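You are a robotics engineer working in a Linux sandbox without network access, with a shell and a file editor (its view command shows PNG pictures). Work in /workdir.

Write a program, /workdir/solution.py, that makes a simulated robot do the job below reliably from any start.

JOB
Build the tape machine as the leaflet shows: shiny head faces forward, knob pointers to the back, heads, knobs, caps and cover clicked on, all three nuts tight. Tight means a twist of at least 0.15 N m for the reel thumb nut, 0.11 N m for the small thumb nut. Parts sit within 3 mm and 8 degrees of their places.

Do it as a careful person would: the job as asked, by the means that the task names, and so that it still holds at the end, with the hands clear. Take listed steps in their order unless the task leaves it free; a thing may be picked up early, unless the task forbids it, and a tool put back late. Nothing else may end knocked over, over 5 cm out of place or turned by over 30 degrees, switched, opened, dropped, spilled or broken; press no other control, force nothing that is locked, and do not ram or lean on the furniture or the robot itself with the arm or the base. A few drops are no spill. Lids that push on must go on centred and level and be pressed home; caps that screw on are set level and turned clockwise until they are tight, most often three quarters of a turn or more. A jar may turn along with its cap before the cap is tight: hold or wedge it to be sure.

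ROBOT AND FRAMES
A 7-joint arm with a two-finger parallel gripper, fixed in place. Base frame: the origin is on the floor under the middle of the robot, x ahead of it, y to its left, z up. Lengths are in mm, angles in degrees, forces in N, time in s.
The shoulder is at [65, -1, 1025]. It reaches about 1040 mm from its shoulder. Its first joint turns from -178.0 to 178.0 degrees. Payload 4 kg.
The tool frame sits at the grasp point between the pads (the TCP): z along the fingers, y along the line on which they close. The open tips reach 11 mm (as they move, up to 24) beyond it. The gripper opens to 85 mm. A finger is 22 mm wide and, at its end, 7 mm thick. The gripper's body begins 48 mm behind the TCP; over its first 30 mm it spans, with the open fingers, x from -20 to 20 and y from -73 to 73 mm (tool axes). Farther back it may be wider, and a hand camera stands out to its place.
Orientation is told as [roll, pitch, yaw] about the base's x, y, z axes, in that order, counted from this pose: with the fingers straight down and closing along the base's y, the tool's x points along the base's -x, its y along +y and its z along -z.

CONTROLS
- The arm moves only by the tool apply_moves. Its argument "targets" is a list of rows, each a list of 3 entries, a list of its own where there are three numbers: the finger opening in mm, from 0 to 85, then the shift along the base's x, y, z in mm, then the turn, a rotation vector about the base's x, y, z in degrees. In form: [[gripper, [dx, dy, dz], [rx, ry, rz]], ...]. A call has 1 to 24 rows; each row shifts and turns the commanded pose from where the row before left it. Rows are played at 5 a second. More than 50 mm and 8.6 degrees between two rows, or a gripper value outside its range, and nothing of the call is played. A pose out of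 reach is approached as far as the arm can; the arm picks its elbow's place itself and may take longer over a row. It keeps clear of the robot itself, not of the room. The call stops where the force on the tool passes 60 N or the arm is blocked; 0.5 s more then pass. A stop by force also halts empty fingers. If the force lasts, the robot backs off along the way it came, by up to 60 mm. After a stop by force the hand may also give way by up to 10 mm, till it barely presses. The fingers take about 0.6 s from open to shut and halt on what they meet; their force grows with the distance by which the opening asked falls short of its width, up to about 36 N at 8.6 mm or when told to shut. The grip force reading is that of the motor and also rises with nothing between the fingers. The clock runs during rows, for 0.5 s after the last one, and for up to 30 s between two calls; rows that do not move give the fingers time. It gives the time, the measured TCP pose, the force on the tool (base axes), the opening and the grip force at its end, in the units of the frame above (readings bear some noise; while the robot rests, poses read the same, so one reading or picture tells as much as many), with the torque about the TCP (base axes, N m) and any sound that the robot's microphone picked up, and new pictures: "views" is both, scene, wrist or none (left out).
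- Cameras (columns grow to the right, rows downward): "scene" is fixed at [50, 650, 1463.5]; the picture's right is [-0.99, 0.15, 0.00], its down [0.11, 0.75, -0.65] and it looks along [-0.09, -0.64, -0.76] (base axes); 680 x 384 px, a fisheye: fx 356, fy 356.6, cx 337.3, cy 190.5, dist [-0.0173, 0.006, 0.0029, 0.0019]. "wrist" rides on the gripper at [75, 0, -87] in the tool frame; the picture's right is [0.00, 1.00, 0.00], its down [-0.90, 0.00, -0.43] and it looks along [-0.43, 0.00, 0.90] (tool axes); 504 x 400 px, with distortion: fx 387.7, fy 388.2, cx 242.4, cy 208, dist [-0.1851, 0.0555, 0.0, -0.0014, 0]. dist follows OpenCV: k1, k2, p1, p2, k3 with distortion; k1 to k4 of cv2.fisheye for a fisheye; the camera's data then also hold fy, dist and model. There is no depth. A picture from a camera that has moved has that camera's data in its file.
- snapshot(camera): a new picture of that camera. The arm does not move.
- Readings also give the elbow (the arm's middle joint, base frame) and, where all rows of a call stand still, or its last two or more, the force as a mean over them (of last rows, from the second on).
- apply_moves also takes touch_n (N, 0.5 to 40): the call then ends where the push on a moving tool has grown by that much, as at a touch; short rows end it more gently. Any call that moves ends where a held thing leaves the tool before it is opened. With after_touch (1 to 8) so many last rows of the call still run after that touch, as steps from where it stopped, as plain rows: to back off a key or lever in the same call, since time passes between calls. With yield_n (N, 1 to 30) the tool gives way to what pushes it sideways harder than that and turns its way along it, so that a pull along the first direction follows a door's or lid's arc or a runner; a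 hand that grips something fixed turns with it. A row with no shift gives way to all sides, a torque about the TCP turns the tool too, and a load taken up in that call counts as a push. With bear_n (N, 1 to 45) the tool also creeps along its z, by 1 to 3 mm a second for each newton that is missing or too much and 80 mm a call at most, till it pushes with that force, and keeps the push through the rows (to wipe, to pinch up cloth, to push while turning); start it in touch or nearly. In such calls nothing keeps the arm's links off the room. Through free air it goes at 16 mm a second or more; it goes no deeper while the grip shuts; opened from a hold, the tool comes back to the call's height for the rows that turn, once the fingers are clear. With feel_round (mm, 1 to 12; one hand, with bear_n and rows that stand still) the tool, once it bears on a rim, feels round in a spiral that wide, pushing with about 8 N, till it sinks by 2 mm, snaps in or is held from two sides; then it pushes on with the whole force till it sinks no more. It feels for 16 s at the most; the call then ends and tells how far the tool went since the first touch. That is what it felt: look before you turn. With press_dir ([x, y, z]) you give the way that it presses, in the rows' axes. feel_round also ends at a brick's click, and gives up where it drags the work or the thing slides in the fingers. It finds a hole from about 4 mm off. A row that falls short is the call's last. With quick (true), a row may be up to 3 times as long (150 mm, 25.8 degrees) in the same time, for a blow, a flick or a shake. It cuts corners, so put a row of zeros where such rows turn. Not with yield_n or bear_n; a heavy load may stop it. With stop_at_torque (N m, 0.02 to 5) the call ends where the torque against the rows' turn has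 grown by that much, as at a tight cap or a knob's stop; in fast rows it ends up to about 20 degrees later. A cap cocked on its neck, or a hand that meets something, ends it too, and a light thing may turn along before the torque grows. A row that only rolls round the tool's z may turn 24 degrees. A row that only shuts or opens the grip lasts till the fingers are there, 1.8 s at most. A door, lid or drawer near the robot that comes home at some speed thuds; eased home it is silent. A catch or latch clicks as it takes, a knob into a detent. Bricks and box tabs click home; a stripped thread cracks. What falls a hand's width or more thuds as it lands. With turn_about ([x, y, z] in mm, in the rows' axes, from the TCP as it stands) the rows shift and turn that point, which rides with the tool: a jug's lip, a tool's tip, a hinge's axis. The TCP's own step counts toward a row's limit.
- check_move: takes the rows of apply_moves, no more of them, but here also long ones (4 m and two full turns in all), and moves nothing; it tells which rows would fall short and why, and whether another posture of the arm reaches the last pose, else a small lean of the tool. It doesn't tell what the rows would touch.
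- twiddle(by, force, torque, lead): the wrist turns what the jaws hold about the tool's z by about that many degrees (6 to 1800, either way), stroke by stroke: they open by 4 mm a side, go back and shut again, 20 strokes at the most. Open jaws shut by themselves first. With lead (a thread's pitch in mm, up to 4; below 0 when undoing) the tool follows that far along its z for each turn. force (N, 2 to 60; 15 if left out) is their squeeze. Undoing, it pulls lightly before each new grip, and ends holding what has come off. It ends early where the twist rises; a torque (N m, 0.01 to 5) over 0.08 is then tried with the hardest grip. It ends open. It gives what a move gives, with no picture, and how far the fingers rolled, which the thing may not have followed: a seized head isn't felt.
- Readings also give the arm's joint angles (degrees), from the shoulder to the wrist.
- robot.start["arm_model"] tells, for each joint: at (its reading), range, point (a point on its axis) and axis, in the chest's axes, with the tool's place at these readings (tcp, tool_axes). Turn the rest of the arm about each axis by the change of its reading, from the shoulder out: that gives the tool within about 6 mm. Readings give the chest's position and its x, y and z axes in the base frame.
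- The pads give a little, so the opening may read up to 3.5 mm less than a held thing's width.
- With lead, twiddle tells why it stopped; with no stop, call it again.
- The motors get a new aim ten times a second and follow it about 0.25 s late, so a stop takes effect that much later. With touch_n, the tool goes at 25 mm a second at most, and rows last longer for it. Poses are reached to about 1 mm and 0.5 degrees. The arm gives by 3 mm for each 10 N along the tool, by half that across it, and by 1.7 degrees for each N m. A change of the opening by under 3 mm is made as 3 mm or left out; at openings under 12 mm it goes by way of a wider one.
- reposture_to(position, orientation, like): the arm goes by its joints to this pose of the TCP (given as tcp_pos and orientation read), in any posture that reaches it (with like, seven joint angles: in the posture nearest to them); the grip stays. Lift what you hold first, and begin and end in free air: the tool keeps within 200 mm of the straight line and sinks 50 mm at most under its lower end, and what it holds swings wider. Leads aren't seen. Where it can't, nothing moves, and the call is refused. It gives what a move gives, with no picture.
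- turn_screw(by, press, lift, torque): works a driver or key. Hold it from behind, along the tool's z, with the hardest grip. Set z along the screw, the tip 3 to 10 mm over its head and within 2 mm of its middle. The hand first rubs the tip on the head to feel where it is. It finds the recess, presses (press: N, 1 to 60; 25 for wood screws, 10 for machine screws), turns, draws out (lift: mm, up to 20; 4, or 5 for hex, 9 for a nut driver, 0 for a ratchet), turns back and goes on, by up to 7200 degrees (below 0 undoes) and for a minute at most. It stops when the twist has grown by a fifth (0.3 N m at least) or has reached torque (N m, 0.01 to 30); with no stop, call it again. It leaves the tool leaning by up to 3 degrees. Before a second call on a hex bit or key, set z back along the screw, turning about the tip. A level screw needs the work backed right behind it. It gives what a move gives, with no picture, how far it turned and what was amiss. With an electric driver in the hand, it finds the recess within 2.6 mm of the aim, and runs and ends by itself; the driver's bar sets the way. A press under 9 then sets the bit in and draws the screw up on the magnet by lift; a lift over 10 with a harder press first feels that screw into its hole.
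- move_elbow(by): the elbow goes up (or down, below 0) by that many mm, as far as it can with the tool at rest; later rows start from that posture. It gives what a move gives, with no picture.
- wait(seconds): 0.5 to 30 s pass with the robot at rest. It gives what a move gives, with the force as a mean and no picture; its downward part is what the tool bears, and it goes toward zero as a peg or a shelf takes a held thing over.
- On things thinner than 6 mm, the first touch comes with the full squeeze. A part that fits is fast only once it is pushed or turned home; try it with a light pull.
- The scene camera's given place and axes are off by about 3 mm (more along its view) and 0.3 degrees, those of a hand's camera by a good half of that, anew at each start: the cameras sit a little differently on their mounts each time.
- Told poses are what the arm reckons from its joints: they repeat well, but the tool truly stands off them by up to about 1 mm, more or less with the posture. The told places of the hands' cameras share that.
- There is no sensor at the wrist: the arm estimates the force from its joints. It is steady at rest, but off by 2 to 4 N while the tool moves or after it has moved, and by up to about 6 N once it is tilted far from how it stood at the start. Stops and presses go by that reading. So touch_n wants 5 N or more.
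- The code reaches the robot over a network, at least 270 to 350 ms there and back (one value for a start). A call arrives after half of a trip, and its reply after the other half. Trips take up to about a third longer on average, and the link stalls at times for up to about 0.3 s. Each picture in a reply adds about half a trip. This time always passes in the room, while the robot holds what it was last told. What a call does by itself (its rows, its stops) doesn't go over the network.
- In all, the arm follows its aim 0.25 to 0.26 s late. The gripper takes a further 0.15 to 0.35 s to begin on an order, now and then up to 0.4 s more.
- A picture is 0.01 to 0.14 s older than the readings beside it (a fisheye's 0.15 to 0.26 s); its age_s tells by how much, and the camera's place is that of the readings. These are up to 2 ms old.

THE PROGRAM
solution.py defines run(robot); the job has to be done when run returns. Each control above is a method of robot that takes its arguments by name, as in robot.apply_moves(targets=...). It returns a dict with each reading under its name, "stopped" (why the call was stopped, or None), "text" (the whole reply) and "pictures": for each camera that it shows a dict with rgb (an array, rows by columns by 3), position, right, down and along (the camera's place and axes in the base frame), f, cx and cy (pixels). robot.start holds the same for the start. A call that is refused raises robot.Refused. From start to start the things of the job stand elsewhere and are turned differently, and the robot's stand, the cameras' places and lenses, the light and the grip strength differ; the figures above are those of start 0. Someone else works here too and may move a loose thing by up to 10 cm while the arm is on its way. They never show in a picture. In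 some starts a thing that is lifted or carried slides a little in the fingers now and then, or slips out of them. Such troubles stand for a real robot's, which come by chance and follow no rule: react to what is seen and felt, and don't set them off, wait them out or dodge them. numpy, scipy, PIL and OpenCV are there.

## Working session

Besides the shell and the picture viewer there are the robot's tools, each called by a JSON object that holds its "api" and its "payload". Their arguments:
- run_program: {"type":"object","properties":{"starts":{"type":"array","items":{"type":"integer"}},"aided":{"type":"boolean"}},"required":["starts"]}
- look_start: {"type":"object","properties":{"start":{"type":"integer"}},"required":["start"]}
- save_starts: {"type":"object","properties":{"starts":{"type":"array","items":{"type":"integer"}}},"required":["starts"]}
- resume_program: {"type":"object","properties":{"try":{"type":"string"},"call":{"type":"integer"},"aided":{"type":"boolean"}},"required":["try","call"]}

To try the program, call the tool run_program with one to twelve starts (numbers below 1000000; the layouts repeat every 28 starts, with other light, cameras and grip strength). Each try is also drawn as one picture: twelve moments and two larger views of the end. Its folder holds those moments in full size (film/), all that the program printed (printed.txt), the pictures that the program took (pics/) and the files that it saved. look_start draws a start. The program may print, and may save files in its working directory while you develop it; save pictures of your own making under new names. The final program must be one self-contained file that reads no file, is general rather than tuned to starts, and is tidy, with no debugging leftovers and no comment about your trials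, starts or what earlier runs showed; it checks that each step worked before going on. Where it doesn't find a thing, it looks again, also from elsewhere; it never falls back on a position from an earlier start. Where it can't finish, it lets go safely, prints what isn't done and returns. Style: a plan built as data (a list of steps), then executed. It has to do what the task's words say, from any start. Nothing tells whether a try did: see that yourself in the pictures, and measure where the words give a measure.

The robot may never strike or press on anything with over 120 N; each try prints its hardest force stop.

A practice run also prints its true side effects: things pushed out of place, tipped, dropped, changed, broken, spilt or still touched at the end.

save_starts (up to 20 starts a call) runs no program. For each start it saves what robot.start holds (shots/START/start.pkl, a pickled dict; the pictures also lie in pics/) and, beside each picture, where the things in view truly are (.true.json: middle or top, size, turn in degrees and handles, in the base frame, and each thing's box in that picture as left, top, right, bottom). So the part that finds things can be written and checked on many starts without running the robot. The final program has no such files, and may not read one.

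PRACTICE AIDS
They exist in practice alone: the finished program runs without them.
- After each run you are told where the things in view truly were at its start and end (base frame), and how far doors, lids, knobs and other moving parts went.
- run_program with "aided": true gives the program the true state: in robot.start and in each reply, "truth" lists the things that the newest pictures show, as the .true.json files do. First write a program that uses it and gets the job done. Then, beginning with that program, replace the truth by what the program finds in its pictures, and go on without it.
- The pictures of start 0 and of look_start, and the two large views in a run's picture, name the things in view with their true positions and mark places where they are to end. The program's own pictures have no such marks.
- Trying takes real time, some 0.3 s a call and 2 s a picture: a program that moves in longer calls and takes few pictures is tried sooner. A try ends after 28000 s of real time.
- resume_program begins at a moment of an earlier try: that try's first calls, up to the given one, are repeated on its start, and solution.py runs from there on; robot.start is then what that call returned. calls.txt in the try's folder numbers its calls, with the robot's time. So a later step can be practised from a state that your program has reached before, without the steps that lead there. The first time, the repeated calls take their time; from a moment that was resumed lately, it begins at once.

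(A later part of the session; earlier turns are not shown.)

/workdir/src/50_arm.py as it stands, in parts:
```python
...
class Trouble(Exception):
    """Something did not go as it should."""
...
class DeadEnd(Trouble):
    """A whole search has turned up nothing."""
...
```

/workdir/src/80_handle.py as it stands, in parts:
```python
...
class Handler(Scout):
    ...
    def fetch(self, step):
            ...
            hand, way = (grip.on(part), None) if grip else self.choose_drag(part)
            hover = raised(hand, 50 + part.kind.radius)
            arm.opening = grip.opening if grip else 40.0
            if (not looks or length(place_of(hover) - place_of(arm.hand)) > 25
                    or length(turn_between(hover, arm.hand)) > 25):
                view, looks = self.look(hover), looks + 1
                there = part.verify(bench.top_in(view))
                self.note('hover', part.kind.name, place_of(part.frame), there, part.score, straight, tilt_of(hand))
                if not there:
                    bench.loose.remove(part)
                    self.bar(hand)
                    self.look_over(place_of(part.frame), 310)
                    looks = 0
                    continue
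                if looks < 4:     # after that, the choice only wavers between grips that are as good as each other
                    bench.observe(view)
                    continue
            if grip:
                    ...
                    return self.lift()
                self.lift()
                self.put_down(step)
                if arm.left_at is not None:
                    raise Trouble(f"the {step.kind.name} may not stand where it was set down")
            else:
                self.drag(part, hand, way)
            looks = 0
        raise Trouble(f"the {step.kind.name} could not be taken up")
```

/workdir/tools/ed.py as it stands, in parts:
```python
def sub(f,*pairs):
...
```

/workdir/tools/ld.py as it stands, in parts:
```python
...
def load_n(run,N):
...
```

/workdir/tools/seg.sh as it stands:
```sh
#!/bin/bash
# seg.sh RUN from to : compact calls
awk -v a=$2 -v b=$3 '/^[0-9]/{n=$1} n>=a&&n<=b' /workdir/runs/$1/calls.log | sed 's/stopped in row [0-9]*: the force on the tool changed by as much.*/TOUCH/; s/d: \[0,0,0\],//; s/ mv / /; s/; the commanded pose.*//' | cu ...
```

```bash
cd /workdir && tools/seg.sh 027_start616035 300 470 190 2>&1 | head -260
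```

```text
300 t902.5 {d: [-193.1,-308.2,-48.8],g: 30.0,n: 16} -> [115.9,-800.6,829.1] [-0.1,18.2,102.2] F[-0.7,0.4,0.0] w30.0 ff0.1 PIC 
## hover level knob [ 116.07 -809.5   740.  ] True 0.25 False 18.0
301 t904.8 {d: [1.4,-1.1,-16.2],g: 30.0,n: 2} -> [117.6,-801.5,812.7] [0.0,17.8,87.9] F[0.5,2.1,0.5] w30.0 ff0.0 
302 t907.3 {touch_n: 10,d: [-0.3,-0.2,-41.8],g: 30.0,n: 5} -> [117.2,-801.8,771.2] [0.0,17.8,88.0] F[0.4,2.2,0.3] w30.0 ff0.0 
303 t908.9 {d: [0.1,0.1,-3.3],g: 30.0,n: 3} -> [117.1,-801.6,767.9] [0.4,18.2,87.6] F[0.3,2.3,0.4] w30.0 ff0.1 PIC 
## low level knob [-0.08  0.2   0.  ] 0.04
## TROUBLE the level knob is no longer there
304 t911.1 {d: [0.3,-0.0,40.0],g: 30.0,n: 5} -> [117.6,-801.9,807.7] [0.4,18.2,87.6] F[0.0,1.8,-0.7] w30.0 ff0.0 
305 t912.7 {d: [0.0,-0.0,87.3],g: 30.0,n: 2} -> [117.6,-801.7,895.7] [-0.2,20.7,87.5] F[0.3,2.5,0.8] w30.0 ff0.0 
306 t914.9 {d: [-0.3,0.0,-66.8],g: 30.0,n: 5} -> [117.0,-802.1,828.2] [0.1,18.0,87.6] F[-1.2,1.0,-0.3] w30.0 ff0.0 PIC 
## hover level knob [ 116.08 -809.48  740.  ] False 0.25 False 18.0
307 t917.3 {d: [1.2,-23.8,112.6],g: 30.0,n: 6} -> [118.5,-825.1,940.7] [0.0,27.1,94.3] F[-0.1,1.8,0.5] w30.0 ff0.0 PIC 
308 t920.7 {d: [-20.8,96.8,-113.0],g: 30.0,n: 7} -> [97.5,-728.7,828.1] [0.0,6.0,98.2] F[0.0,2.7,-0.3] w30.0 ff0.0 PIC 
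## hover level knob [  97.6 -730.7  740. ] True 0.26 False 6.0
309 t923.2 {d: [0.7,0.9,-16.4],g: 30.0,n: 1} -> [98.3,-728.4,812.3] [0.0,6.1,98.7] F[0.4,2.6,-0.4] w30.0 ff0.1 
310 t925.7 {touch_n: 10,d: [-0.1,0.6,-42.6],g: 30.0,n: 5} -> [98.8,-727.1,768.6] [0.0,6.0,98.7] F[0.6,0.9,-0.6] w30.0 ff0.1 
311 t927.2 {d: [-0.6,-0.7,-1.9],g: 30.0,n: 3} -> [97.9,-727.9,767.1] [0.0,6.0,99.2] F[0.7,2.3,-1.1] w30.0 ff0.0 PIC 
## low level knob [0.42 0.25 0.  ] 0.52
312 t928.8 {d: [0.8,0.4,-0.4],g: 30.0,n: 2} -> [98.3,-727.8,767.1] [0.0,5.9,96.7] F[-0.2,2.1,-0.8] w30.0 ff0.0 
313 t930.8 {g: 0.0,n: 3} -> [98.3,-727.8,767.0] [0.0,5.9,96.7] F[-0.2,2.0,-0.8] w21.3 ff31.5 PIC 
## closed 21.3 22
314 t932.4 {d: [0.0,0.0,36.0],g: 0.0,n: 3} -> [98.3,-727.7,802.7] [0.1,5.9,96.6] F[0.5,1.4,-0.6] w21.3 ff31.7 
## put down [  99.86 -647.71  767.  ] 180.0 6.0 0.0
315 t935.1 {d: [2.5,80.5,19.3],g: 0.0,n: 7} -> [101.5,-646.9,822.2] [0.0,5.8,93.2] F[0.2,2.0,-1.6] w21.3 ff31.2 PIC 
316 t936.8 {d: [-0.7,-0.3,-37.2],g: 0.0,n: 1} -> [100.3,-647.1,784.4] [0.0,5.9,93.8] F[0.5,1.8,-0.3] w21.3 ff31.9 
317 t939.8 {touch_n: 6,d: [0.5,-0.1,-21.4],g: 0.0,n: 11} -> [100.6,-648.1,766.9] [0.0,6.0,93.3] F[-0.9,3.9,4.2] w21.3 ff31.2 
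318 t942.1 {g: 29.3,n: 3} -> [100.8,-647.9,767.0] [0.0,6.0,93.3] F[-0.5,2.2,-0.4] w29.2 ff0.0 
319 t943.2 {d: [0.0,0.0,45.0],g: 29.3,n: 1} -> [100.6,-647.3,808.5] [0.0,5.9,93.3] F[0.5,1.8,-2.1] w29.2 ff0.0 
320 t945.8 {d: [0.3,-2.2,18.2],g: 30.0,n: 7} -> [100.5,-649.6,826.9] [0.0,0.2,88.5] F[1.5,2.7,-1.3] w29.2 ff0.1 PIC 
## hover level knob [  99.55 -651.08  740.  ] True 0.22 True 0.0
321 t948.0 {d: [-0.0,-1.0,-16.2],g: 30.0,n: 1} -> [100.6,-650.7,810.5] [0.0,0.2,89.0] F[0.2,1.8,-0.9] w29.2 ff0.0 
322 t950.5 {touch_n: 10,d: [-0.1,0.1,-41.8],g: 30.0,n: 5} -> [100.2,-650.4,768.9] [0.0,0.2,89.0] F[-0.6,3.3,-0.6] w29.2 ff0.1 
323 t952.0 {d: [0.3,-0.2,-3.2],g: 30.0,n: 3} -> [101.2,-650.8,765.4] [0.0,-0.2,89.3] F[0.1,1.0,-1.2] w29.2 ff0.1 PIC 
## low level knob [-0.01  0.83  0.  ] 0.54
324 t953.6 {d: [-0.7,1.0,0.3],g: 30.0,n: 2} -> [100.1,-650.3,765.8] [0.0,-0.2,89.3] F[0.6,1.5,-1.8] w29.2 ff0.1 
325 t955.4 {g: 0.0,n: 3} -> [100.1,-650.3,765.8] [0.0,-0.2,89.3] F[0.7,1.5,-1.9] w21.6 ff32.2 PIC 
## closed 21.6 22
## gauge [ 0.05 -0.07  0.  ] 0.09 0.54
326 t957.2 {d: [0.0,0.0,36.0],g: 0.0,n: 3} -> [100.4,-650.0,801.7] [0.0,-0.2,89.3] F[0.9,1.5,-0.3] w21.6 ff32.3 
327 t960.8 {d: [121.2,373.2,71.1],g: 0.0,n: 13} -> [220.8,-275.6,873.3] [0.0,0.3,136.7] F[0.0,2.3,-0.4] w21.6 ff31.8 
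328 t962.4 {d: [0.8,-1.2,-40.5],g: 0.0,n: 3} -> [221.5,-277.3,832.2] [0.1,-0.1,136.2] F[-0.4,1.5,0.3] w21.6 ff32.2 
329 t964.3 {g: 33.6,n: 3} -> [221.6,-277.4,832.3] [0.1,-0.1,136.2] F[-0.4,1.5,0.3] w33.5 ff0.0 
## TROUBLE DROPPED
330 t966.0 {d: [0.0,0.1,40.0],g: 33.6,n: 4} -> [222.6,-277.6,872.8] [0.1,0.0,136.2] F[0.0,1.8,-1.4] w33.5 ff0.1 
331 t967.1 {d: [0.0,0.0,22.2],g: 33.6,n: 1} -> [221.7,-278.0,894.7] [0.1,-0.1,136.2] F[0.2,1.7,-0.7] w33.5 ff0.1 
332 t971.9 {d: [22.8,26.1,23.8],g: 85.0,n: 15} -> [244.9,-251.6,919.0] [0.1,5.0,-132.9] F[-0.3,1.8,-0.5] w84.8 ff0.1 PIC 
333 t975.3 {d: [6.5,-41.4,-0.5],g: 85.0,n: 12} -> [251.6,-293.3,918.9] [-0.1,4.8,152.0] F[-0.4,1.2,-0.9] w84.8 ff0.0 PIC 
334 t978.9 {d: [-41.0,-16.2,-0.4],g: 85.0,n: 12} -> [210.2,-310.1,919.2] [-0.3,5.2,72.4] F[-0.1,3.1,-1.9] w84.8 ff0.0 PIC 
335 t982.4 {d: [-23.3,34.9,-0.7],g: 85.0,n: 12} -> [187.6,-274.7,918.1] [0.1,4.8,-3.4] F[0.1,0.7,0.0] w84.8 ff0.1 PIC 
## guesses [([220.0, -278.0, 749.0], np.float64(0.96))]
336 t985.2 {d: [-1.9,-3.7,-60.0],g: 85.0,n: 5} -> [185.0,-278.5,858.3] [0.1,-7.8,2.1] F[-0.1,1.2,-1.4] w84.8 ff0.1 PIC 
337 t989.2 {d: [34.4,-6.5,-42.0],g: 85.0,n: 15} -> [219.8,-284.6,816.0] [0.0,-8.0,76.9] F[0.8,1.5,-1.5] w84.8 ff0.1 PIC 
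338 t993.3 {d: [34.0,-6.6,42.1],g: 85.0,n: 15} -> [253.7,-290.9,858.7] [-0.1,-8.1,156.8] F[0.0,2.5,-0.2] w84.8 ff0.1 PIC 
339 t997.4 {d: [-27.7,19.9,-42.4],g: 85.0,n: 15} -> [225.8,-270.9,816.1] [0.0,-8.1,-128.0] F[-0.8,1.7,-0.4] w84.8 ff0.1 PIC 
## examined [ 220.71 -278.06  749.42] 2.32 1.06 TRUE [ 0.3  1.1 -0.4] 0
340 t1008.3 {d: [-14.1,2.8,27.0],g: 40.0,n: 19} -> [211.5,-268.8,843.0] [0.0,6.1,136.3] F[0.1,1.3,-2.1] w40.0 ff0.0 PIC 
## hover level knob [ 220.71 -278.06  740.  ] False 1.0 False 6.0
341 t1010.8 {d: [18.6,-23.4,97.8],g: 40.0,n: 7} -> [230.0,-292.3,940.7] [0.0,11.9,120.1] F[-0.5,1.4,-0.7] w40.0 ff0.0 PIC 
342 t1015.7 {d: [413.8,159.3,-77.7],g: 85.0,n: 16} -> [643.7,-132.7,863.3] [0.1,12.1,167.1] F[-0.4,0.3,-0.5] w85.3 ff0.0 PIC 
343 t1021.5 {d: [-500.1,-313.0,-0.3],g: 85.0,n: 20} -> [142.9,-446.1,862.8] [-0.1,11.9,100.7] F[0.5,1.5,-1.8] w85.3 ff0.0 PIC 
344 t1026.7 {d: [498.0,23.9,0.2],g: 85.0,n: 18} -> [641.6,-422.1,862.5] [-0.1,12.1,143.9] F[0.3,2.6,0.2] w85.3 ff0.0 PIC 
345 t1033.2 {d: [-495.2,6.1,217.2],g: 85.0,n: 24} -> [146.6,-416.3,1079.2] [-0.1,11.9,-5.0] F[0.9,1.3,-1.4] w85.3 ff0.0 
346 t1036.4 {d: [-127.6,133.3,2.2],g: 85.0,n: 11} -> [19.1,-282.8,1080.9] [-0.1,12.2,-75.1] F[0.0,2.0,-0.8] w85.3 ff0.1 PIC 
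347 t1038.4 {d: [77.8,-0.8,1.0],g: 85.0,n: 4} -> [96.8,-283.1,1082.5] [0.0,11.9,-59.4] F[-0.7,0.4,-3.0] w85.3 ff0.0 PIC 
348 t1040.9 {d: [152.8,68.2,-0.6],g: 85.0,n: 7} -> [249.3,-215.7,1081.9] [0.1,12.2,-25.3] F[0.2,3.4,-0.2] w85.3 ff0.1 PIC 
349 t1043.3 {d: [88.4,143.1,-0.0],g: 85.0,n: 7} -> [337.6,-72.3,1081.9] [-0.1,11.6,8.5] F[0.4,1.2,-1.0] w85.3 ff0.0 PIC 
350 t1049.0 {d: [272.5,-27.2,-4.6],g: 85.0,n: 23} -> [610.2,-99.7,1077.3] [0.3,33.1,169.8] F[-0.3,2.4,-2.3] w85.3 ff0.1 PIC 
351 t1051.7 {d: [-99.5,-230.4,0.0],g: 85.0,n: 8} -> [510.9,-330.7,1077.6] [0.0,33.2,143.8] F[0.4,0.5,-1.5] w85.3 ff0.2 PIC 
352 t1054.4 {d: [-190.6,-163.1,-0.3],g: 85.0,n: 8} -> [320.0,-492.9,1077.7] [0.0,33.0,117.9] F[0.8,3.0,1.0] w85.3 ff0.1 PIC 
353 t1057.1 {d: [-242.7,-64.6,-0.4],g: 85.0,n: 8} -> [77.1,-557.5,1076.6] [-0.4,32.9,91.5] F[0.2,1.8,0.1] w85.3 ff0.1 PIC 
354 t1058.9 {d: [-64.8,1.9,0.7],g: 85.0,n: 4} -> [12.4,-556.0,1077.8] [0.0,33.1,84.9] F[-1.1,1.8,-1.0] w85.3 ff0.0 PIC 
355 t1078.2 {d: [201.1,287.4,-234.6],g: 40.0,n: 14} -> [213.6,-268.5,842.8] [0.2,0.0,136.4] F[0.1,1.9,-1.1] w40.5 ff0.1 PIC 
## hover level knob [ 220.71 -276.83  740.  ] False 0.24 False 0.0
356 t1080.7 {d: [16.5,-22.5,98.0],g: 40.0,n: 7} -> [229.8,-291.2,941.0] [-0.1,11.6,120.2] F[-0.1,2.8,-0.5] w40.5 ff0.0 PIC 
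357 t1087.4 {d: [-179.4,-67.2,139.8],g: 85.0,n: 24} -> [50.8,-358.2,1081.1] [-0.1,12.3,-44.2] F[-0.2,1.3,-1.3] w85.3 ff0.0 
358 t1089.4 {d: [-38.3,-1.0,1.1],g: 85.0,n: 6} -> [12.3,-358.8,1082.9] [0.2,12.3,-75.1] F[0.0,2.3,-0.4] w85.3 ff0.0 PIC 
359 t1092.0 {d: [182.0,21.4,-1.0],g: 85.0,n: 7} -> [194.5,-337.4,1081.9] [-0.1,12.1,-45.6] F[0.7,1.7,0.5] w85.3 ff0.1 PIC 
360 t1094.4 {d: [166.0,132.3,-0.0],g: 85.0,n: 7} -> [360.3,-205.3,1081.7] [-0.3,11.9,-11.9] F[0.5,3.0,-0.8] w85.3 ff0.1 PIC 
361 t1096.9 {d: [63.9,202.9,0.2],g: 85.0,n: 7} -> [424.7,-2.5,1081.5] [0.3,12.1,22.2] F[-0.2,0.9,0.3] w85.3 ff0.0 PIC 
362 t1102.5 {d: [270.5,39.3,-4.2],g: 85.0,n: 23} -> [694.9,36.2,1077.7] [0.2,33.3,-176.6] F[-1.4,3.0,-1.0] w85.3 ff0.1 PIC 
363 t1105.4 {d: [-48.0,-281.1,-0.4],g: 85.0,n: 9} -> [646.5,-244.7,1076.5] [0.0,32.8,157.4] F[-0.5,2.2,-1.2] w85.3 ff0.0 PIC 
364 t1108.2 {d: [-166.5,-232.2,0.8],g: 85.0,n: 9} -> [479.8,-476.7,1077.5] [0.1,32.8,131.4] F[0.6,2.9,-1.5] w85.3 ff0.0 PIC 
365 t1111.1 {d: [-251.5,-135.6,-0.2],g: 85.0,n: 9} -> [228.7,-612.2,1077.2] [-0.2,33.0,105.3] F[0.8,4.2,-0.5] w85.3 ff0.1 PIC 
366 t1113.6 {d: [-223.1,-20.2,0.1],g: 85.0,n: 7} -> [5.3,-632.2,1076.7] [-0.1,33.3,84.6] F[2.2,2.3,0.3] w85.3 ff0.1 PIC 
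367 t1132.7 {d: [208.8,362.5,-233.5],g: 40.0,n: 16} -> [214.2,-270.3,844.2] [0.1,-0.3,136.4] F[1.3,2.4,-1.1] w40.5 ff0.1 PIC 
## hover level knob [ 221.27 -277.95  740.  ] False 0.26 False 0.0
368 t1135.2 {d: [16.5,-21.8,96.6],g: 40.0,n: 7} -> [230.9,-292.0,941.3] [-0.1,12.0,120.4] F[-0.6,2.9,-1.5] w40.5 ff0.0 PIC 
369 t1141.7 {d: [-180.5,-61.1,139.5],g: 85.0,n: 24} -> [50.2,-353.4,1080.8] [0.0,12.1,-44.1] F[0.7,0.5,-1.3] w85.3 ff0.1 
370 t1143.8 {d: [-37.7,0.2,1.1],g: 85.0,n: 6} -> [12.4,-353.3,1082.5] [-0.1,12.2,-75.3] F[-0.8,2.4,-1.6] w85.3 ff0.1 PIC 
371 t1146.1 {d: [138.7,8.7,-0.6],g: 85.0,n: 6} -> [151.3,-344.6,1081.6] [-0.1,11.9,-52.3] F[1.7,1.4,-1.8] w85.3 ff0.0 PIC 
372 t1148.5 {d: [177.3,109.4,0.3],g: 85.0,n: 7} -> [328.7,-234.6,1082.2] [0.1,12.3,-18.7] F[0.0,1.8,-1.3] w85.3 ff0.1 PIC 
373 t1151.0 {d: [85.9,189.4,-0.3],g: 85.0,n: 7} -> [414.9,-45.6,1081.7] [0.1,11.7,15.4] F[-0.8,1.2,-1.2] w85.3 ff0.2 PIC 
374 t1156.7 {d: [273.5,6.9,-4.4],g: 85.0,n: 23} -> [687.2,-39.3,1077.5] [-0.1,33.2,176.2] F[-0.3,2.0,-1.1] w85.3 ff0.0 PIC 
375 t1159.6 {d: [-79.5,-270.5,-0.2],g: 85.0,n: 9} -> [608.1,-309.7,1077.4] [-0.1,32.8,150.8] F[1.2,2.8,-1.4] w85.3 ff0.1 PIC 
376 t1162.5 {d: [-191.8,-208.4,-0.1],g: 85.0,n: 9} -> [415.7,-518.0,1077.9] [0.4,33.0,124.2] F[1.1,2.1,-1.0] w85.3 ff0.1 PIC 
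377 t1165.3 {d: [-262.6,-103.4,-0.6],g: 85.0,n: 9} -> [153.7,-621.2,1076.7] [-0.1,33.2,98.7] F[1.0,2.9,-0.6] w85.3 ff0.1 PIC 
378 t1167.5 {d: [-147.5,-4.6,0.6],g: 85.0,n: 6} -> [6.4,-625.5,1077.3] [-0.2,32.8,84.7] F[0.0,3.5,-0.4] w85.3 ff0.0 PIC 
379 t1187.2 {d: [207.8,356.3,-234.1],g: 40.0,n: 16} -> [213.7,-269.2,843.0] [0.1,-0.1,136.4] F[0.0,1.3,-1.9] w40.0 ff0.0 PIC 
## hover level knob [ 221.36 -277.42  740.  ] False 0.22 False 0.0
380 t1189.8 {d: [17.1,-22.4,97.8],g: 40.0,n: 7} -> [231.1,-292.0,940.8] [0.0,12.0,120.2] F[0.4,1.4,-0.2] w40.0 ff0.0 PIC 
381 t1196.3 {d: [-165.4,-101.9,140.2],g: 85.0,n: 24} -> [65.6,-393.9,1081.6] [0.0,11.8,-47.3] F[-1.1,1.3,-1.3] w85.3 ff0.0 
382 t1198.1 {d: [-29.5,-7.3,0.9],g: 85.0,n: 5} -> [36.4,-401.1,1082.8] [0.1,12.0,-70.9] F[0.4,1.6,-2.3] w85.3 ff0.1 PIC 
383 t1200.8 {d: [228.7,54.8,-0.9],g: 85.0,n: 8} -> [264.7,-346.2,1081.4] [-0.2,11.9,-37.1] F[0.3,1.9,-1.9] w85.3 ff0.2 PIC 
384 t1203.5 {d: [159.4,173.3,0.5],g: 85.0,n: 8} -> [424.0,-172.6,1081.5] [0.1,12.2,-3.0] F[1.5,1.8,-2.1] w85.3 ff0.1 PIC 
385 t1206.2 {d: [35.0,232.4,0.4],g: 85.0,n: 8} -> [458.8,59.4,1082.7] [0.0,12.0,31.1] F[-0.2,1.2,-0.2] w85.3 ff0.0 PIC 
386 t1211.8 {d: [262.0,80.8,-5.4],g: 85.0,n: 23} -> [720.8,140.6,1076.8] [-0.1,33.2,-168.4] F[-1.3,0.6,-3.2] w85.3 ff0.0 PIC 
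387 t1214.6 {d: [-5.6,-303.8,0.5],g: 85.0,n: 9} -> [715.1,-163.7,1077.1] [-0.1,32.6,166.1] F[1.1,2.3,-1.9] w85.3 ff0.0 PIC 
388 t1217.5 {d: [-137.9,-269.8,0.2],g: 85.0,n: 9} -> [577.3,-433.9,1076.7] [0.3,33.3,140.0] F[-0.2,2.1,-0.5] w85.3 ff0.0 PIC 
389 t1220.4 {d: [-242.5,-182.0,0.6],g: 85.0,n: 9} -> [334.9,-615.6,1077.0] [-0.3,32.8,113.8] F[0.0,0.4,-0.4] w85.3 ff0.0 PIC 
390 t1223.3 {d: [-298.1,-58.0,0.3],g: 85.0,n: 9} -> [36.7,-673.4,1077.9] [-0.2,33.1,87.7] F[1.3,3.4,-0.3] w85.3 ff0.1 PIC 
391 t1243.2 {d: [177.6,403.5,-234.7],g: 40.0,n: 16} -> [214.1,-269.3,843.2] [0.1,0.0,136.5] F[-0.2,1.5,-0.9] w40.5 ff0.0 PIC 
## hover level knob [ 221.44 -278.09  740.  ] False 0.19 False 0.0
392 t1245.7 {d: [16.8,-22.9,97.6],g: 40.0,n: 7} -> [230.5,-293.0,941.0] [-0.1,11.9,120.2] F[-0.1,2.4,-1.6] w40.5 ff0.0 PIC 
393 t1252.4 {d: [-180.2,-67.2,139.8],g: 85.0,n: 24} -> [51.0,-359.7,1081.9] [0.1,11.9,-43.7] F[-0.4,1.2,-2.1] w85.3 ff0.0 
394 t1254.4 {d: [-38.4,-1.0,1.1],g: 85.0,n: 6} -> [12.1,-360.4,1082.9] [0.2,12.0,-75.1] F[-1.0,3.0,-0.7] w85.3 ff0.1 PIC 
395 t1256.9 {d: [183.5,21.5,-1.0],g: 85.0,n: 7} -> [195.9,-338.9,1082.1] [0.1,11.9,-45.4] F[0.1,1.7,-1.6] w85.3 ff0.1 PIC 
396 t1259.5 {d: [166.4,133.3,-0.2],g: 85.0,n: 7} -> [362.1,-205.8,1081.8] [0.0,12.1,-11.6] F[1.9,0.5,-1.9] w84.8 ff0.2 PIC 
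397 t1262.0 {d: [63.9,204.0,0.1],g: 85.0,n: 7} -> [426.4,-1.4,1081.7] [-0.2,12.1,22.2] F[0.9,1.5,1.0] w84.8 ff0.1 PIC 
398 t1267.7 {d: [270.5,39.2,-4.4],g: 85.0,n: 23} -> [696.6,37.3,1078.0] [0.0,33.1,-176.6] F[0.1,0.9,-0.8] w84.8 ff0.0 PIC 
399 t1270.5 {d: [-47.7,-282.0,-0.7],g: 85.0,n: 9} -> [648.5,-244.9,1076.7] [0.0,32.8,157.3] F[1.0,2.3,-0.7] w84.8 ff0.1 PIC 
400 t1273.4 {d: [-166.6,-232.8,0.6],g: 85.0,n: 9} -> [481.9,-477.5,1077.2] [0.2,32.9,131.6] F[-0.2,0.7,-1.2] w84.8 ff0.1 PIC 
401 t1276.2 {d: [-252.2,-136.3,0.1],g: 85.0,n: 9} -> [230.1,-613.4,1076.9] [-0.3,33.2,105.3] F[0.3,2.6,-1.1] w84.8 ff0.0 PIC 
402 t1278.8 {d: [-224.7,-20.8,0.4],g: 85.0,n: 7} -> [5.3,-634.1,1078.2] [0.0,32.9,84.6] F[0.8,1.2,0.1] w84.8 ff0.0 PIC 
403 t1298.4 {d: [208.6,364.4,-235.0],g: 40.0,n: 16} -> [213.9,-269.6,842.7] [-0.1,0.1,136.6] F[0.2,0.1,-0.5] w40.5 ff0.0 PIC 
## hover level knob [ 221.04 -277.9   740.  ] False 0.21 False 0.0
404 t1300.9 {d: [16.6,-22.5,98.1],g: 40.0,n: 7} -> [230.1,-292.4,940.6] [0.1,11.9,120.3] F[0.7,1.3,-0.5] w40.5 ff0.0 PIC 
405 t1307.4 {d: [-179.8,-68.0,140.2],g: 85.0,n: 24} -> [50.5,-360.2,1081.0] [-0.2,11.9,-43.8] F[0.1,1.2,0.0] w85.3 ff0.0 
406 t1309.6 {d: [-38.5,-1.2,1.1],g: 85.0,n: 6} -> [11.3,-361.8,1082.3] [0.0,12.0,-75.2] F[0.3,1.8,-1.5] w85.3 ff0.0 PIC 
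407 t1311.8 {d: [143.3,9.1,-0.4],g: 85.0,n: 6} -> [155.4,-352.1,1082.2] [0.0,12.2,-52.5] F[-0.3,1.8,-1.1] w85.3 ff0.2 PIC 
408 t1314.3 {d: [180.7,112.1,-0.3],g: 85.0,n: 7} -> [336.1,-240.1,1081.6] [-0.1,12.2,-18.5] F[-0.3,0.5,-0.2] w85.3 ff0.1 PIC 
409 t1317.0 {d: [87.4,195.1,0.3],g: 85.0,n: 7} -> [423.4,-45.4,1082.1] [0.1,11.7,15.8] F[0.8,0.8,-1.1] w85.3 ff0.1 PIC 
410 t1322.6 {d: [273.8,7.7,-4.8],g: 85.0,n: 23} -> [696.9,-38.6,1077.7] [0.0,33.0,176.6] F[0.4,2.2,-3.5] w85.3 ff0.0 PIC 
411 t1325.5 {d: [-80.8,-274.2,-0.4],g: 85.0,n: 9} -> [616.2,-312.4,1077.8] [0.0,32.9,150.5] F[0.1,2.3,-0.6] w85.3 ff0.0 PIC 
412 t1328.4 {d: [-193.6,-212.0,-0.5],g: 85.0,n: 9} -> [422.5,-524.8,1076.7] [0.2,33.0,124.7] F[1.9,2.5,0.0] w85.3 ff0.1 PIC 
413 t1331.2 {d: [-266.7,-105.0,0.6],g: 85.0,n: 9} -> [156.2,-628.9,1077.9] [-0.4,33.2,98.3] F[1.2,1.7,0.1] w85.3 ff0.1 PIC 
414 t1333.5 {d: [-150.8,-5.6,-0.6],g: 85.0,n: 6} -> [4.9,-634.6,1076.9] [0.1,32.9,85.3] F[0.9,2.2,-0.6] w85.3 ff0.1 PIC 
415 t1352.3 {d: [208.7,365.3,-233.7],g: 40.0,n: 16} -> [213.7,-269.4,842.2] [0.3,-0.2,136.5] F[0.6,1.5,-1.2] w40.5 ff0.1 PIC 
## hover level knob [ 220.73 -277.47  740.  ] False 0.2 False 0.0
416 t1355.0 {d: [16.5,-22.2,98.6],g: 40.0,n: 7} -> [230.3,-291.4,941.1] [-0.1,12.0,120.0] F[0.4,2.8,-0.5] w40.5 ff0.1 PIC 
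417 t1361.6 {d: [-180.9,-13.1,139.7],g: 85.0,n: 24} -> [49.6,-304.6,1081.9] [-0.2,11.9,-44.0] F[1.8,1.1,-0.3] w85.3 ff0.1 
418 t1363.7 {d: [-31.7,9.1,1.1],g: 85.0,n: 6} -> [17.1,-295.7,1082.6] [0.1,12.2,-74.9] F[0.4,1.2,-1.7] w85.3 ff0.2 PIC 
419 t1365.9 {d: [160.2,20.6,-0.7],g: 85.0,n: 6} -> [177.6,-274.3,1081.7] [-0.2,11.7,-44.0] F[0.3,1.3,-1.5] w85.3 ff0.0 PIC 
420 t1368.4 {d: [133.9,111.4,0.2],g: 85.0,n: 7} -> [311.8,-163.4,1081.9] [0.0,12.3,-9.9] F[0.9,1.9,-0.2] w85.3 ff0.1 PIC 
421 t1370.9 {d: [48.2,168.5,-0.0],g: 85.0,n: 7} -> [359.8,4.9,1081.5] [0.0,11.8,24.4] F[0.9,1.9,0.3] w85.3 ff0.0 PIC 
422 t1376.6 {d: [269.8,47.4,-4.2],g: 85.0,n: 23} -> [629.6,51.9,1077.8] [-0.3,33.2,-175.0] F[0.7,2.7,-1.8] w85.3 ff0.2 PIC 
423 t1379.2 {d: [-34.8,-254.1,-0.5],g: 85.0,n: 8} -> [594.7,-202.1,1077.1] [0.2,32.7,159.1] F[-0.1,2.9,-0.7] w85.3 ff0.1 PIC 
424 t1381.9 {d: [-142.8,-213.6,0.2],g: 85.0,n: 8} -> [451.8,-415.6,1076.9] [0.2,33.0,133.5] F[-0.3,1.7,-1.6] w85.3 ff0.0 PIC 
425 t1384.6 {d: [-221.9,-129.4,0.4],g: 85.0,n: 8} -> [230.3,-544.5,1077.1] [-0.4,33.4,107.2] F[-0.2,2.2,-1.5] w85.3 ff0.1 PIC 
426 t1387.1 {d: [-219.1,-23.9,0.2],g: 85.0,n: 7} -> [11.3,-568.6,1077.5] [0.0,32.9,85.0] F[1.1,3.3,-1.2] w85.3 ff0.1 PIC 
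427 t1407.2 {d: [202.9,299.4,-234.3],g: 40.0,n: 15} -> [214.1,-269.2,843.0] [0.3,0.0,136.3] F[0.2,1.7,-0.9] w40.5 ff0.0 PIC 
## hover level knob [ 221.34 -277.38  740.  ] False 0.22 False 0.0
428 t1409.5 {d: [0.0,0.0,257.0],g: 40.0,n: 6} -> [214.2,-268.7,1100.2] [-0.3,0.1,136.4] F[1.0,0.6,-2.3] w40.5 ff0.1 
429 t1415.5 reposture_to {position: [257.53541942765486,-347.82144567513444,1100.0],orientation: [0,0,np.float64(119.59319204029464)],like: [np.float64(-60.40680795970538),15,0,80,0,85,0]} -
430 t1417.6 {d: [-26.6,56.3,-159.1],g: 40.0,n: 6} -> [230.7,-291.5,941.2] [0.5,12.1,120.3] F[-0.8,2.4,-1.2] w40.5 ff0.0 PIC 
431 t1424.1 {d: [-180.5,-52.4,139.6],g: 85.0,n: 24} -> [49.7,-343.6,1080.7] [-0.4,11.8,-43.9] F[-0.5,2.2,-1.3] w84.8 ff0.0 
432 t1426.2 {d: [-36.6,1.8,1.1],g: 85.0,n: 6} -> [13.7,-342.9,1082.7] [-0.2,11.9,-75.2] F[-0.5,1.4,-2.6] w84.8 ff0.0 PIC 
433 t1428.3 {d: [123.0,5.9,-0.8],g: 85.0,n: 5} -> [137.1,-336.4,1081.4] [-0.3,12.1,-54.4] F[0.9,2.1,-1.6] w84.8 ff0.1 PIC 
434 t1430.7 {d: [175.3,99.4,0.5],g: 85.0,n: 7} -> [311.9,-236.6,1081.8] [0.3,12.2,-20.5] F[1.5,2.4,0.6] w84.8 ff0.0 PIC 
435 t1433.3 {d: [90.3,180.8,0.1],g: 85.0,n: 7} -> [402.5,-55.8,1081.7] [0.2,11.7,13.6] F[1.5,1.3,0.0] w84.8 ff0.1 PIC 
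436 t1438.9 {d: [273.5,-2.8,-4.4],g: 85.0,n: 23} -> [676.4,-58.7,1077.4] [-0.2,32.9,174.7] F[-0.6,1.3,-2.5] w84.8 ff0.0 PIC 
437 t1441.8 {d: [-88.6,-263.5,-0.1],g: 85.0,n: 9} -> [587.4,-322.4,1077.9] [-0.4,33.1,148.2] F[0.2,3.3,-1.5] w84.8 ff0.1 PIC 
438 t1444.7 {d: [-194.3,-198.1,-0.6],g: 85.0,n: 9} -> [392.6,-520.4,1076.8] [0.5,33.2,122.8] F[1.3,1.9,-0.8] w84.8 ff0.0 PIC 
439 t1447.6 {d: [-261.5,-93.0,0.5],g: 85.0,n: 9} -> [131.4,-613.4,1077.2] [-0.3,32.9,96.3] F[0.7,2.0,1.1] w84.8 ff0.1 PIC 
440 t1449.8 {d: [-124.3,-1.6,0.1],g: 85.0,n: 5} -> [6.5,-614.8,1077.0] [-0.1,32.9,84.8] F[1.5,2.2,-0.5] w84.8 ff0.1 PIC 
441 t1470.2 {d: [207.6,344.8,-233.9],g: 40.0,n: 16} -> [214.3,-269.4,843.0] [0.1,6.1,136.7] F[0.8,1.7,-1.5] w40.0 ff0.1 PIC 
## hover level knob [ 220.49 -277.48  740.  ] False 0.21 False 6.0
442 t1472.8 {d: [15.6,-22.2,97.8],g: 40.0,n: 7} -> [230.4,-292.4,941.3] [0.2,11.9,120.0] F[0.7,1.6,-1.3] w40.0 ff0.1 PIC 
443 t1479.6 {d: [-172.5,-47.8,139.5],g: 85.0,n: 24} -> [57.4,-339.4,1081.2] [-0.4,12.1,-42.7] F[-0.7,1.0,0.6] w85.3 ff0.1 
444 t1481.7 {d: [-34.6,1.6,1.1],g: 85.0,n: 6} -> [22.9,-338.5,1082.0] [-0.4,12.1,-73.6] F[0.5,2.2,-2.9] w85.3 ff0.0 PIC 
445 t1484.1 {d: [196.4,36.9,-0.1],g: 85.0,n: 7} -> [219.3,-300.9,1082.7] [0.4,11.8,-39.4] F[0.2,0.8,-0.9] w85.3 ff0.1 PIC 
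446 t1486.6 {d: [141.9,139.5,-0.8],g: 85.0,n: 7} -> [360.9,-161.6,1081.3] [-0.5,12.1,-5.5] F[0.9,1.8,0.5] w85.3 ff0.0 PIC 
447 t1489.0 {d: [39.5,195.7,0.6],g: 85.0,n: 7} -> [400.3,34.4,1081.9] [0.3,12.1,28.6] F[0.1,1.6,-0.4] w85.3 ff0.1 PIC 
448 t1494.8 {d: [265.2,68.1,-4.6],g: 85.0,n: 23} -> [666.1,101.8,1078.0] [0.0,33.0,-170.4] F[-0.5,2.3,-3.6] w85.3 ff0.1 PIC 
449 t1497.7 {d: [-17.1,-274.7,-0.7],g: 85.0,n: 9} -> [649.4,-172.9,1076.6] [-0.3,32.9,163.6] F[1.2,1.8,-3.3] w85.3 ff0.1 PIC 
450 t1500.6 {d: [-135.9,-240.2,0.7],g: 85.0,n: 9} -> [512.9,-412.5,1077.5] [0.4,33.2,137.4] F[-0.6,1.2,-1.2] w85.3 ff0.0 PIC 
451 t1503.5 {d: [-226.5,-157.2,-0.2],g: 85.0,n: 9} -> [286.7,-569.3,1077.5] [-0.3,33.1,111.4] F[0.9,2.8,-1.0] w85.3 ff0.0 PIC 
452 t1506.3 {d: [-273.0,-41.5,-0.2],g: 85.0,n: 9} -> [13.6,-610.8,1077.5] [0.4,32.7,85.9] F[1.3,3.6,-0.3] w85.3 ff0.0 PIC 
453 t1527.5 {d: [200.6,340.9,-234.3],g: 40.0,n: 16} -> [214.4,-270.7,843.2] [-0.3,0.1,136.1] F[-0.1,1.5,0.0] w40.5 ff0.0 PIC 
## hover level knob [ 221.37 -278.08  740.  ] False 0.24 False 0.0
454 t1530.0 {d: [16.4,-21.5,97.6],g: 40.0,n: 7} -> [230.9,-291.5,941.0] [0.2,12.2,120.5] F[0.3,1.3,-0.5] w40.5 ff0.1 PIC 
455 t1536.8 {d: [-179.9,-93.6,139.8],g: 85.0,n: 24} -> [50.9,-385.5,1081.3] [-0.1,11.8,-43.9] F[0.5,1.1,-1.3] w85.3 ff0.1 
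456 t1538.9 {d: [-41.7,-5.9,1.1],g: 85.0,n: 6} -> [8.9,-391.7,1083.1] [0.1,11.8,-75.2] F[-0.2,1.5,-2.9] w85.3 ff0.0 PIC 
457 t1541.2 {d: [149.2,9.5,-1.2],g: 85.0,n: 6} -> [158.4,-381.9,1081.6] [-0.3,11.9,-53.3] F[0.3,0.9,-0.8] w85.3 ff0.1 PIC 
458 t1543.9 {d: [197.1,119.4,0.3],g: 85.0,n: 8} -> [355.2,-263.0,1081.1] [0.2,12.2,-19.1] F[1.3,1.1,-0.6] w85.3 ff0.0 PIC 
459 t1546.7 {d: [97.0,210.1,0.8],g: 85.0,n: 8} -> [452.0,-51.9,1081.8] [-0.1,11.9,14.7] F[0.0,1.9,-0.2] w85.3 ff0.3 PIC 
460 t1552.5 {d: [274.0,3.0,-4.5],g: 85.0,n: 23} -> [726.3,-49.8,1077.3] [-0.1,32.9,175.8] F[0.6,0.9,-1.4] w85.3 ff0.1 PIC 
461 t1555.4 {d: [-89.3,-285.7,0.0],g: 85.0,n: 9} -> [636.8,-334.9,1077.8] [0.3,33.0,149.9] F[0.1,1.9,-1.3] w85.3 ff0.1 PIC 
462 t1558.3 {d: [-205.3,-219.1,-0.5],g: 85.0,n: 9} -> [431.7,-554.4,1077.1] [-0.1,33.2,123.6] F[-0.5,3.0,-2.9] w85.3 ff0.0 PIC 
463 t1561.2 {d: [-280.8,-105.9,0.2],g: 85.0,n: 9} -> [150.3,-660.1,1077.3] [-0.4,33.0,97.7] F[1.0,2.1,0.2] w85.3 ff0.1 PIC 
464 t1563.6 {d: [-147.5,-3.8,0.0],g: 85.0,n: 6} -> [3.3,-663.8,1077.3] [0.4,32.9,85.0] F[0.1,1.4,0.5] w85.3 ff0.0 PIC 
465 t1584.8 {d: [210.6,393.7,-234.1],g: 40.0,n: 17} -> [213.5,-270.0,843.4] [-0.2,0.1,136.6] F[1.1,1.6,-1.3] w40.0 ff0.1 PIC 
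## hover level knob [ 221.09 -278.3   740.  ] False 0.22 False 0.0
466 t1587.4 {d: [17.0,-22.5,97.4],g: 40.0,n: 7} -> [231.0,-292.4,940.6] [0.1,11.8,120.1] F[1.2,2.2,-0.9] w40.0 ff0.1 PIC 
467 t1594.1 {d: [-180.7,-56.3,140.2],g: 85.0,n: 24} -> [50.4,-348.9,1081.9] [0.0,12.0,-44.0] F[0.4,2.3,-1.9] w84.8 ff0.0 
468 t1596.2 {d: [-37.2,1.1,1.1],g: 85.0,n: 6} -> [13.4,-348.2,1083.3] [-0.2,12.1,-75.2] F[0.7,2.9,-1.7] w84.8 ff0.0 PIC 
469 t1598.2 {d: [126.5,6.3,-1.4],g: 85.0,n: 5} -> [140.0,-341.4,1081.4] [0.2,12.1,-53.9] F[0.0,1.7,-2.9] w84.8 ff0.2 PIC 
470 t1600.7 {d: [177.9,102.2,0.5],g: 85.0,n: 7} -> [318.0,-239.3,1081.9] [0.0,12.1,-20.5] F[0.4,2.3,-0.7] w84.8 ff0.0 PIC 
```

```bash
cd /workdir && python3 - <<'E'
exec(open('/workdir/tools/ld.py').read())
R={n:r for n,_,_,r in load_n('027_start616035',360)}
ims=[R[n]['pictures']['wrist']['rgb'][...,::-1] for n in (340,341,355)]
cv2.imwrite('v/a.png',np.hstack(ims))
E
```

```text
(no output)
```

View /workdir/v/a.png

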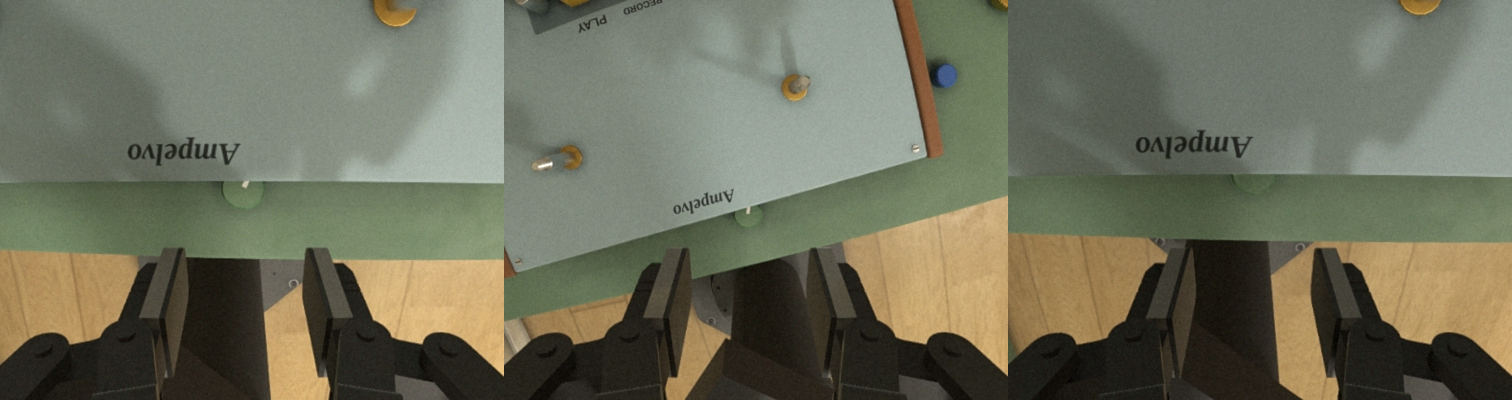

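```bash
cd /workdir && python3 - <<'E'
exec(open('/workdir/tools/ed.py').read())
sub('80','''                if not there:
                    bench.loose.remove(part)''','''                if grip and not there:     # from where it is dragged, the chassis may well hide it
                    bench.loose.remove(part)''',
'raise Trouble(f"the {step.kind.name} could not be taken up")','raise DeadEnd(f"the {step.kind.name} could not be taken up")')
E
./mk.sh dev/rec.py dev/e12.py; sed -n '/def fetch/,$p' src/80_handle.py; for s in 504048 616004 616032 616060 616033 616038 616041 616044; do echo "== $s"; grep -A12 "rescue False" runs/027_start$s/calls.log | grep -E "^##|bear_n" | cut -c1-200; done; rm -rf runs/024*/pics runs/026*/pics; df -h /workdir | tail -1
```

```text
NO ATTR A __dict__ 2096
    def fetch(self, step):
        """Takes up a part for a step; one that stands awkwardly is first moved to a better place."""
        bench, arm = self.bench, self.arm
        part, looks = None, 0
        for _ in range(14):
            part = self.seek(step.kind, part)
            grip, straight = self.choose_grip(part, step)
            hand, way = (grip.on(part), None) if grip else self.choose_drag(part)
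            hover = raised(hand, 50 + part.kind.radius)
            arm.opening = grip.opening if grip else 40.0
            if (not looks or length(place_of(hover) - place_of(arm.hand)) > 25
                    or length(turn_between(hover, arm.hand)) > 25):
                view, looks = self.look(hover), looks + 1
                there = part.verify(bench.top_in(view))
                self.note('hover', part.kind.name, place_of(part.frame), there, part.score, straight, tilt_of(hand))
                if grip and not there:     # from where it is dragged, the chassis may well hide it
                    bench.loose.remove(part)
                    self.bar(hand)
                    self.look_over(place_of(part.frame), 310)
                    looks = 0
                    continue
                if looks < 4:     # after that, the choice only wavers between grips that are as good as each other
                    bench.observe(view)
                    continue
            if grip:
                self.take(part, grip, view)
                if straight and (part.certain or part.kind not in TWINS):
                    self.check_load(fresh=True)
                    return self.lift()
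                self.lift()
                self.put_down(step)
                if arm.left_at is not None:
                    raise Trouble(f"the {step.kind.name} may not stand where it was set down")
            else:
                self.drag(part, hand, way)
            looks = 0
        raise DeadEnd(f"the {step.kind.name} could not be taken up")
== 504048
## rescue False 28.39 0.0 False
377 t1221.7 mv {bear_n: 8,press_dir: [0,0,-1],d: [-24.0,-15.0,0.0],g: 0.0,n: 6} -> [697.6,-150.3,764.5] [0.1,-0.2,16.9] F[0.3,0.7,-0.2] w0.0 ff29.7 
## TROUBLE the small thumb nut does not stand on the bench
## rescue False 25.51 0.0 False
429 t1466.5 mv {bear_n: 8,press_dir: [0,0,-1],d: [-33.1,-53.9,0.0],g: 0.0,n: 13} -> [696.0,-150.1,763.9] [0.1,-0.7,17.2] F[2.7,5.9,7.2] w0.0 ff29.6 
## TROUBLE the small thumb nut does not stand on the bench
## rescue False 27.66 0.0 False
489 t1762.8 mv {bear_n: 8,press_dir: [0,0,-1],d: [-33.1,-53.9,0.0],g: 0.0,n: 13} -> [702.3,-175.7,763.8] [-0.1,-0.7,17.0] F[4.4,5.3,9.1] w0.0 ff29.6 
## TROUBLE the small thumb nut does not stand on the bench
## rescue False 148.86 30.0 False
546 t2037.4 mv {bear_n: 8,press_dir: [0,0,-1],d: [-48.0,-29.9,0.0],g: 0.0,n: 12} -> [686.4,-169.1,762.3] [-31.1,0.1,137.0] F[6.6,5.1,6.4] w0.0 ff29.5 
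## TROUBLE the small thumb nut does not stand on the bench
== 616004
## rescue False 177.47 0.0 False
322 t983.2 mv {bear_n: 8,press_dir: [0,0,-1],d: [12.9,15.3,0.0],g: 0.0,n: 5} -> [486.7,556.6,776.1] [0.0,0.0,-130.0] F[-3.3,-4.1,7.9] w0.0 ff23.2 
## TROUBLE the roller cap does not stand on the bench
== 616032
## rescue False 199.06 0.0 False
78 t261.5 mv {bear_n: 8,press_dir: [0,0,-1],d: [17.7,-41.1,0.0],g: 0.0,n: 9} -> [442.7,180.5,781.8] [-0.2,0.5,-130.1] F[-3.2,1.7,7.8] w0.0 ff25.1 
## TROUBLE the record head does not stand on the bench
## rescue False 218.25 0.0 False
112 t384.5 mv {bear_n: 8,press_dir: [0,0,-1],d: [-12.9,-15.3,0.0],g: 0.0,n: 4} -> [419.8,173.7,781.6] [0.3,0.5,-115.2] F[-1.3,1.4,8.3] w0.0 ff24.8 
## TROUBLE the record head does not stand on the bench
## rescue False 256.49 6.0 False
282 t886.6 mv {bear_n: 8,press_dir: [0,0,-1],d: [-15.3,12.9,0.0],g: 0.0,n: 4} -> [257.4,437.4,778.0] [0.1,-6.0,-40.3] F[0.1,0.1,-0.2] w0.0 ff24.8 
## TROUBLE the level knob does not stand on the bench
== 616060
== 616033
## rescue False 197.62 0.0 False
266 t1010.6 mv {bear_n: 8,press_dir: [0,0,-1],d: [-19.4,-20.6,0.0],g: 0.0,n: 6} -> [300.3,-94.8,781.9] [-0.3,0.6,-178.2] F[2.0,1.8,8.8] w0.0 ff42.2 
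## TROUBLE the playback head does not stand on the bench
== 616038
## rescue False 103.64 6.0 False
100 t464.4 mv {bear_n: 8,press_dir: [0,0,-1],d: [14.2,-14.1,0.0],g: 0.0,n: 4} -> [524.3,265.5,780.6] [0.0,-6.5,135.1] F[1.4,0.7,5.9] w0.0 ff32.5 
## TROUBLE the erase head does not stand on the bench
## rescue False 160.17 6.0 False
279 t1233.0 mv {bear_n: 8,press_dir: [0,0,-1],d: [-42.5,14.0,0.0],g: 0.0,n: 9} -> [164.6,332.0,764.7] [-0.1,6.0,-135.1] F[3.3,-1.0,-1.0] w0.0 ff38.2 
## TROUBLE the record head does not stand on the bench
## rescue False 159.12 6.0 False
295 t1288.2 mv {bear_n: 8,press_dir: [0,0,-1],d: [-42.3,-42.6,0.0],g: 0.0,n: 13} -> [165.0,288.2,764.4] [0.1,6.5,-134.8] F[10.6,2.1,6.7] w0.0 ff34.1 
## TROUBLE the record head does not stand on the bench
## rescue False 161.82 6.0 False
311 t1342.7 mv {bear_n: 8,press_dir: [0,0,-1],d: [-14.1,-14.2,0.0],g: 0.0,n: 5} -> [200.0,295.4,776.6] [0.0,6.1,-134.5] F[2.0,-1.8,-1.2] w0.0 ff33.5 
## TROUBLE the record head does not stand on the bench
## rescue False 161.87 6.0 False
327 t1397.9 mv {bear_n: 8,press_dir: [0,0,-1],d: [-14.1,-14.2,0.0],g: 0.0,n: 5} -> [199.7,293.9,779.7] [-0.1,5.9,-134.7] F[1.4,-2.6,2.8] w0.0 ff38.9 
## TROUBLE the record head does not stand on the bench
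== 616041
== 616044
## rescue False 163.35 15.0 False
86 t446.1 mv {bear_n: 8,press_dir: [0,0,-1],d: [14.2,14.1,0.0],g: 0.0,n: 5} -> [417.6,644.7,783.7] [0.0,15.1,-135.3] F[-2.8,-2.7,8.7] w0.0 ff34.4 
## TROUBLE the erase head does not stand on the bench
## rescue False 96.65 6.0 False
590 t2016.7 mv {bear_n: 8,press_dir: [0,0,-1],d: [14.1,-14.2,0.0],g: 0.0,n: 5} -> [463.8,291.7,771.8] [0.0,-5.9,134.3] F[-0.9,1.9,-0.2] w0.0 ff34.6 
## TROUBLE the small thumb nut does not stand on the bench
## rescue False 96.65 6.0 False
606 t2069.5 mv {bear_n: 8,press_dir: [0,0,-1],d: [14.1,-14.2,0.0],g: 0.0,n: 5} -> [465.1,292.1,770.4] [-0.2,-6.2,135.0] F[-1.9,1.7,0.2] w0.0 ff29.7 
## TROUBLE the small thumb nut does not stand on the bench
/dev/vda        252G  5.3G   76G   7% /
```

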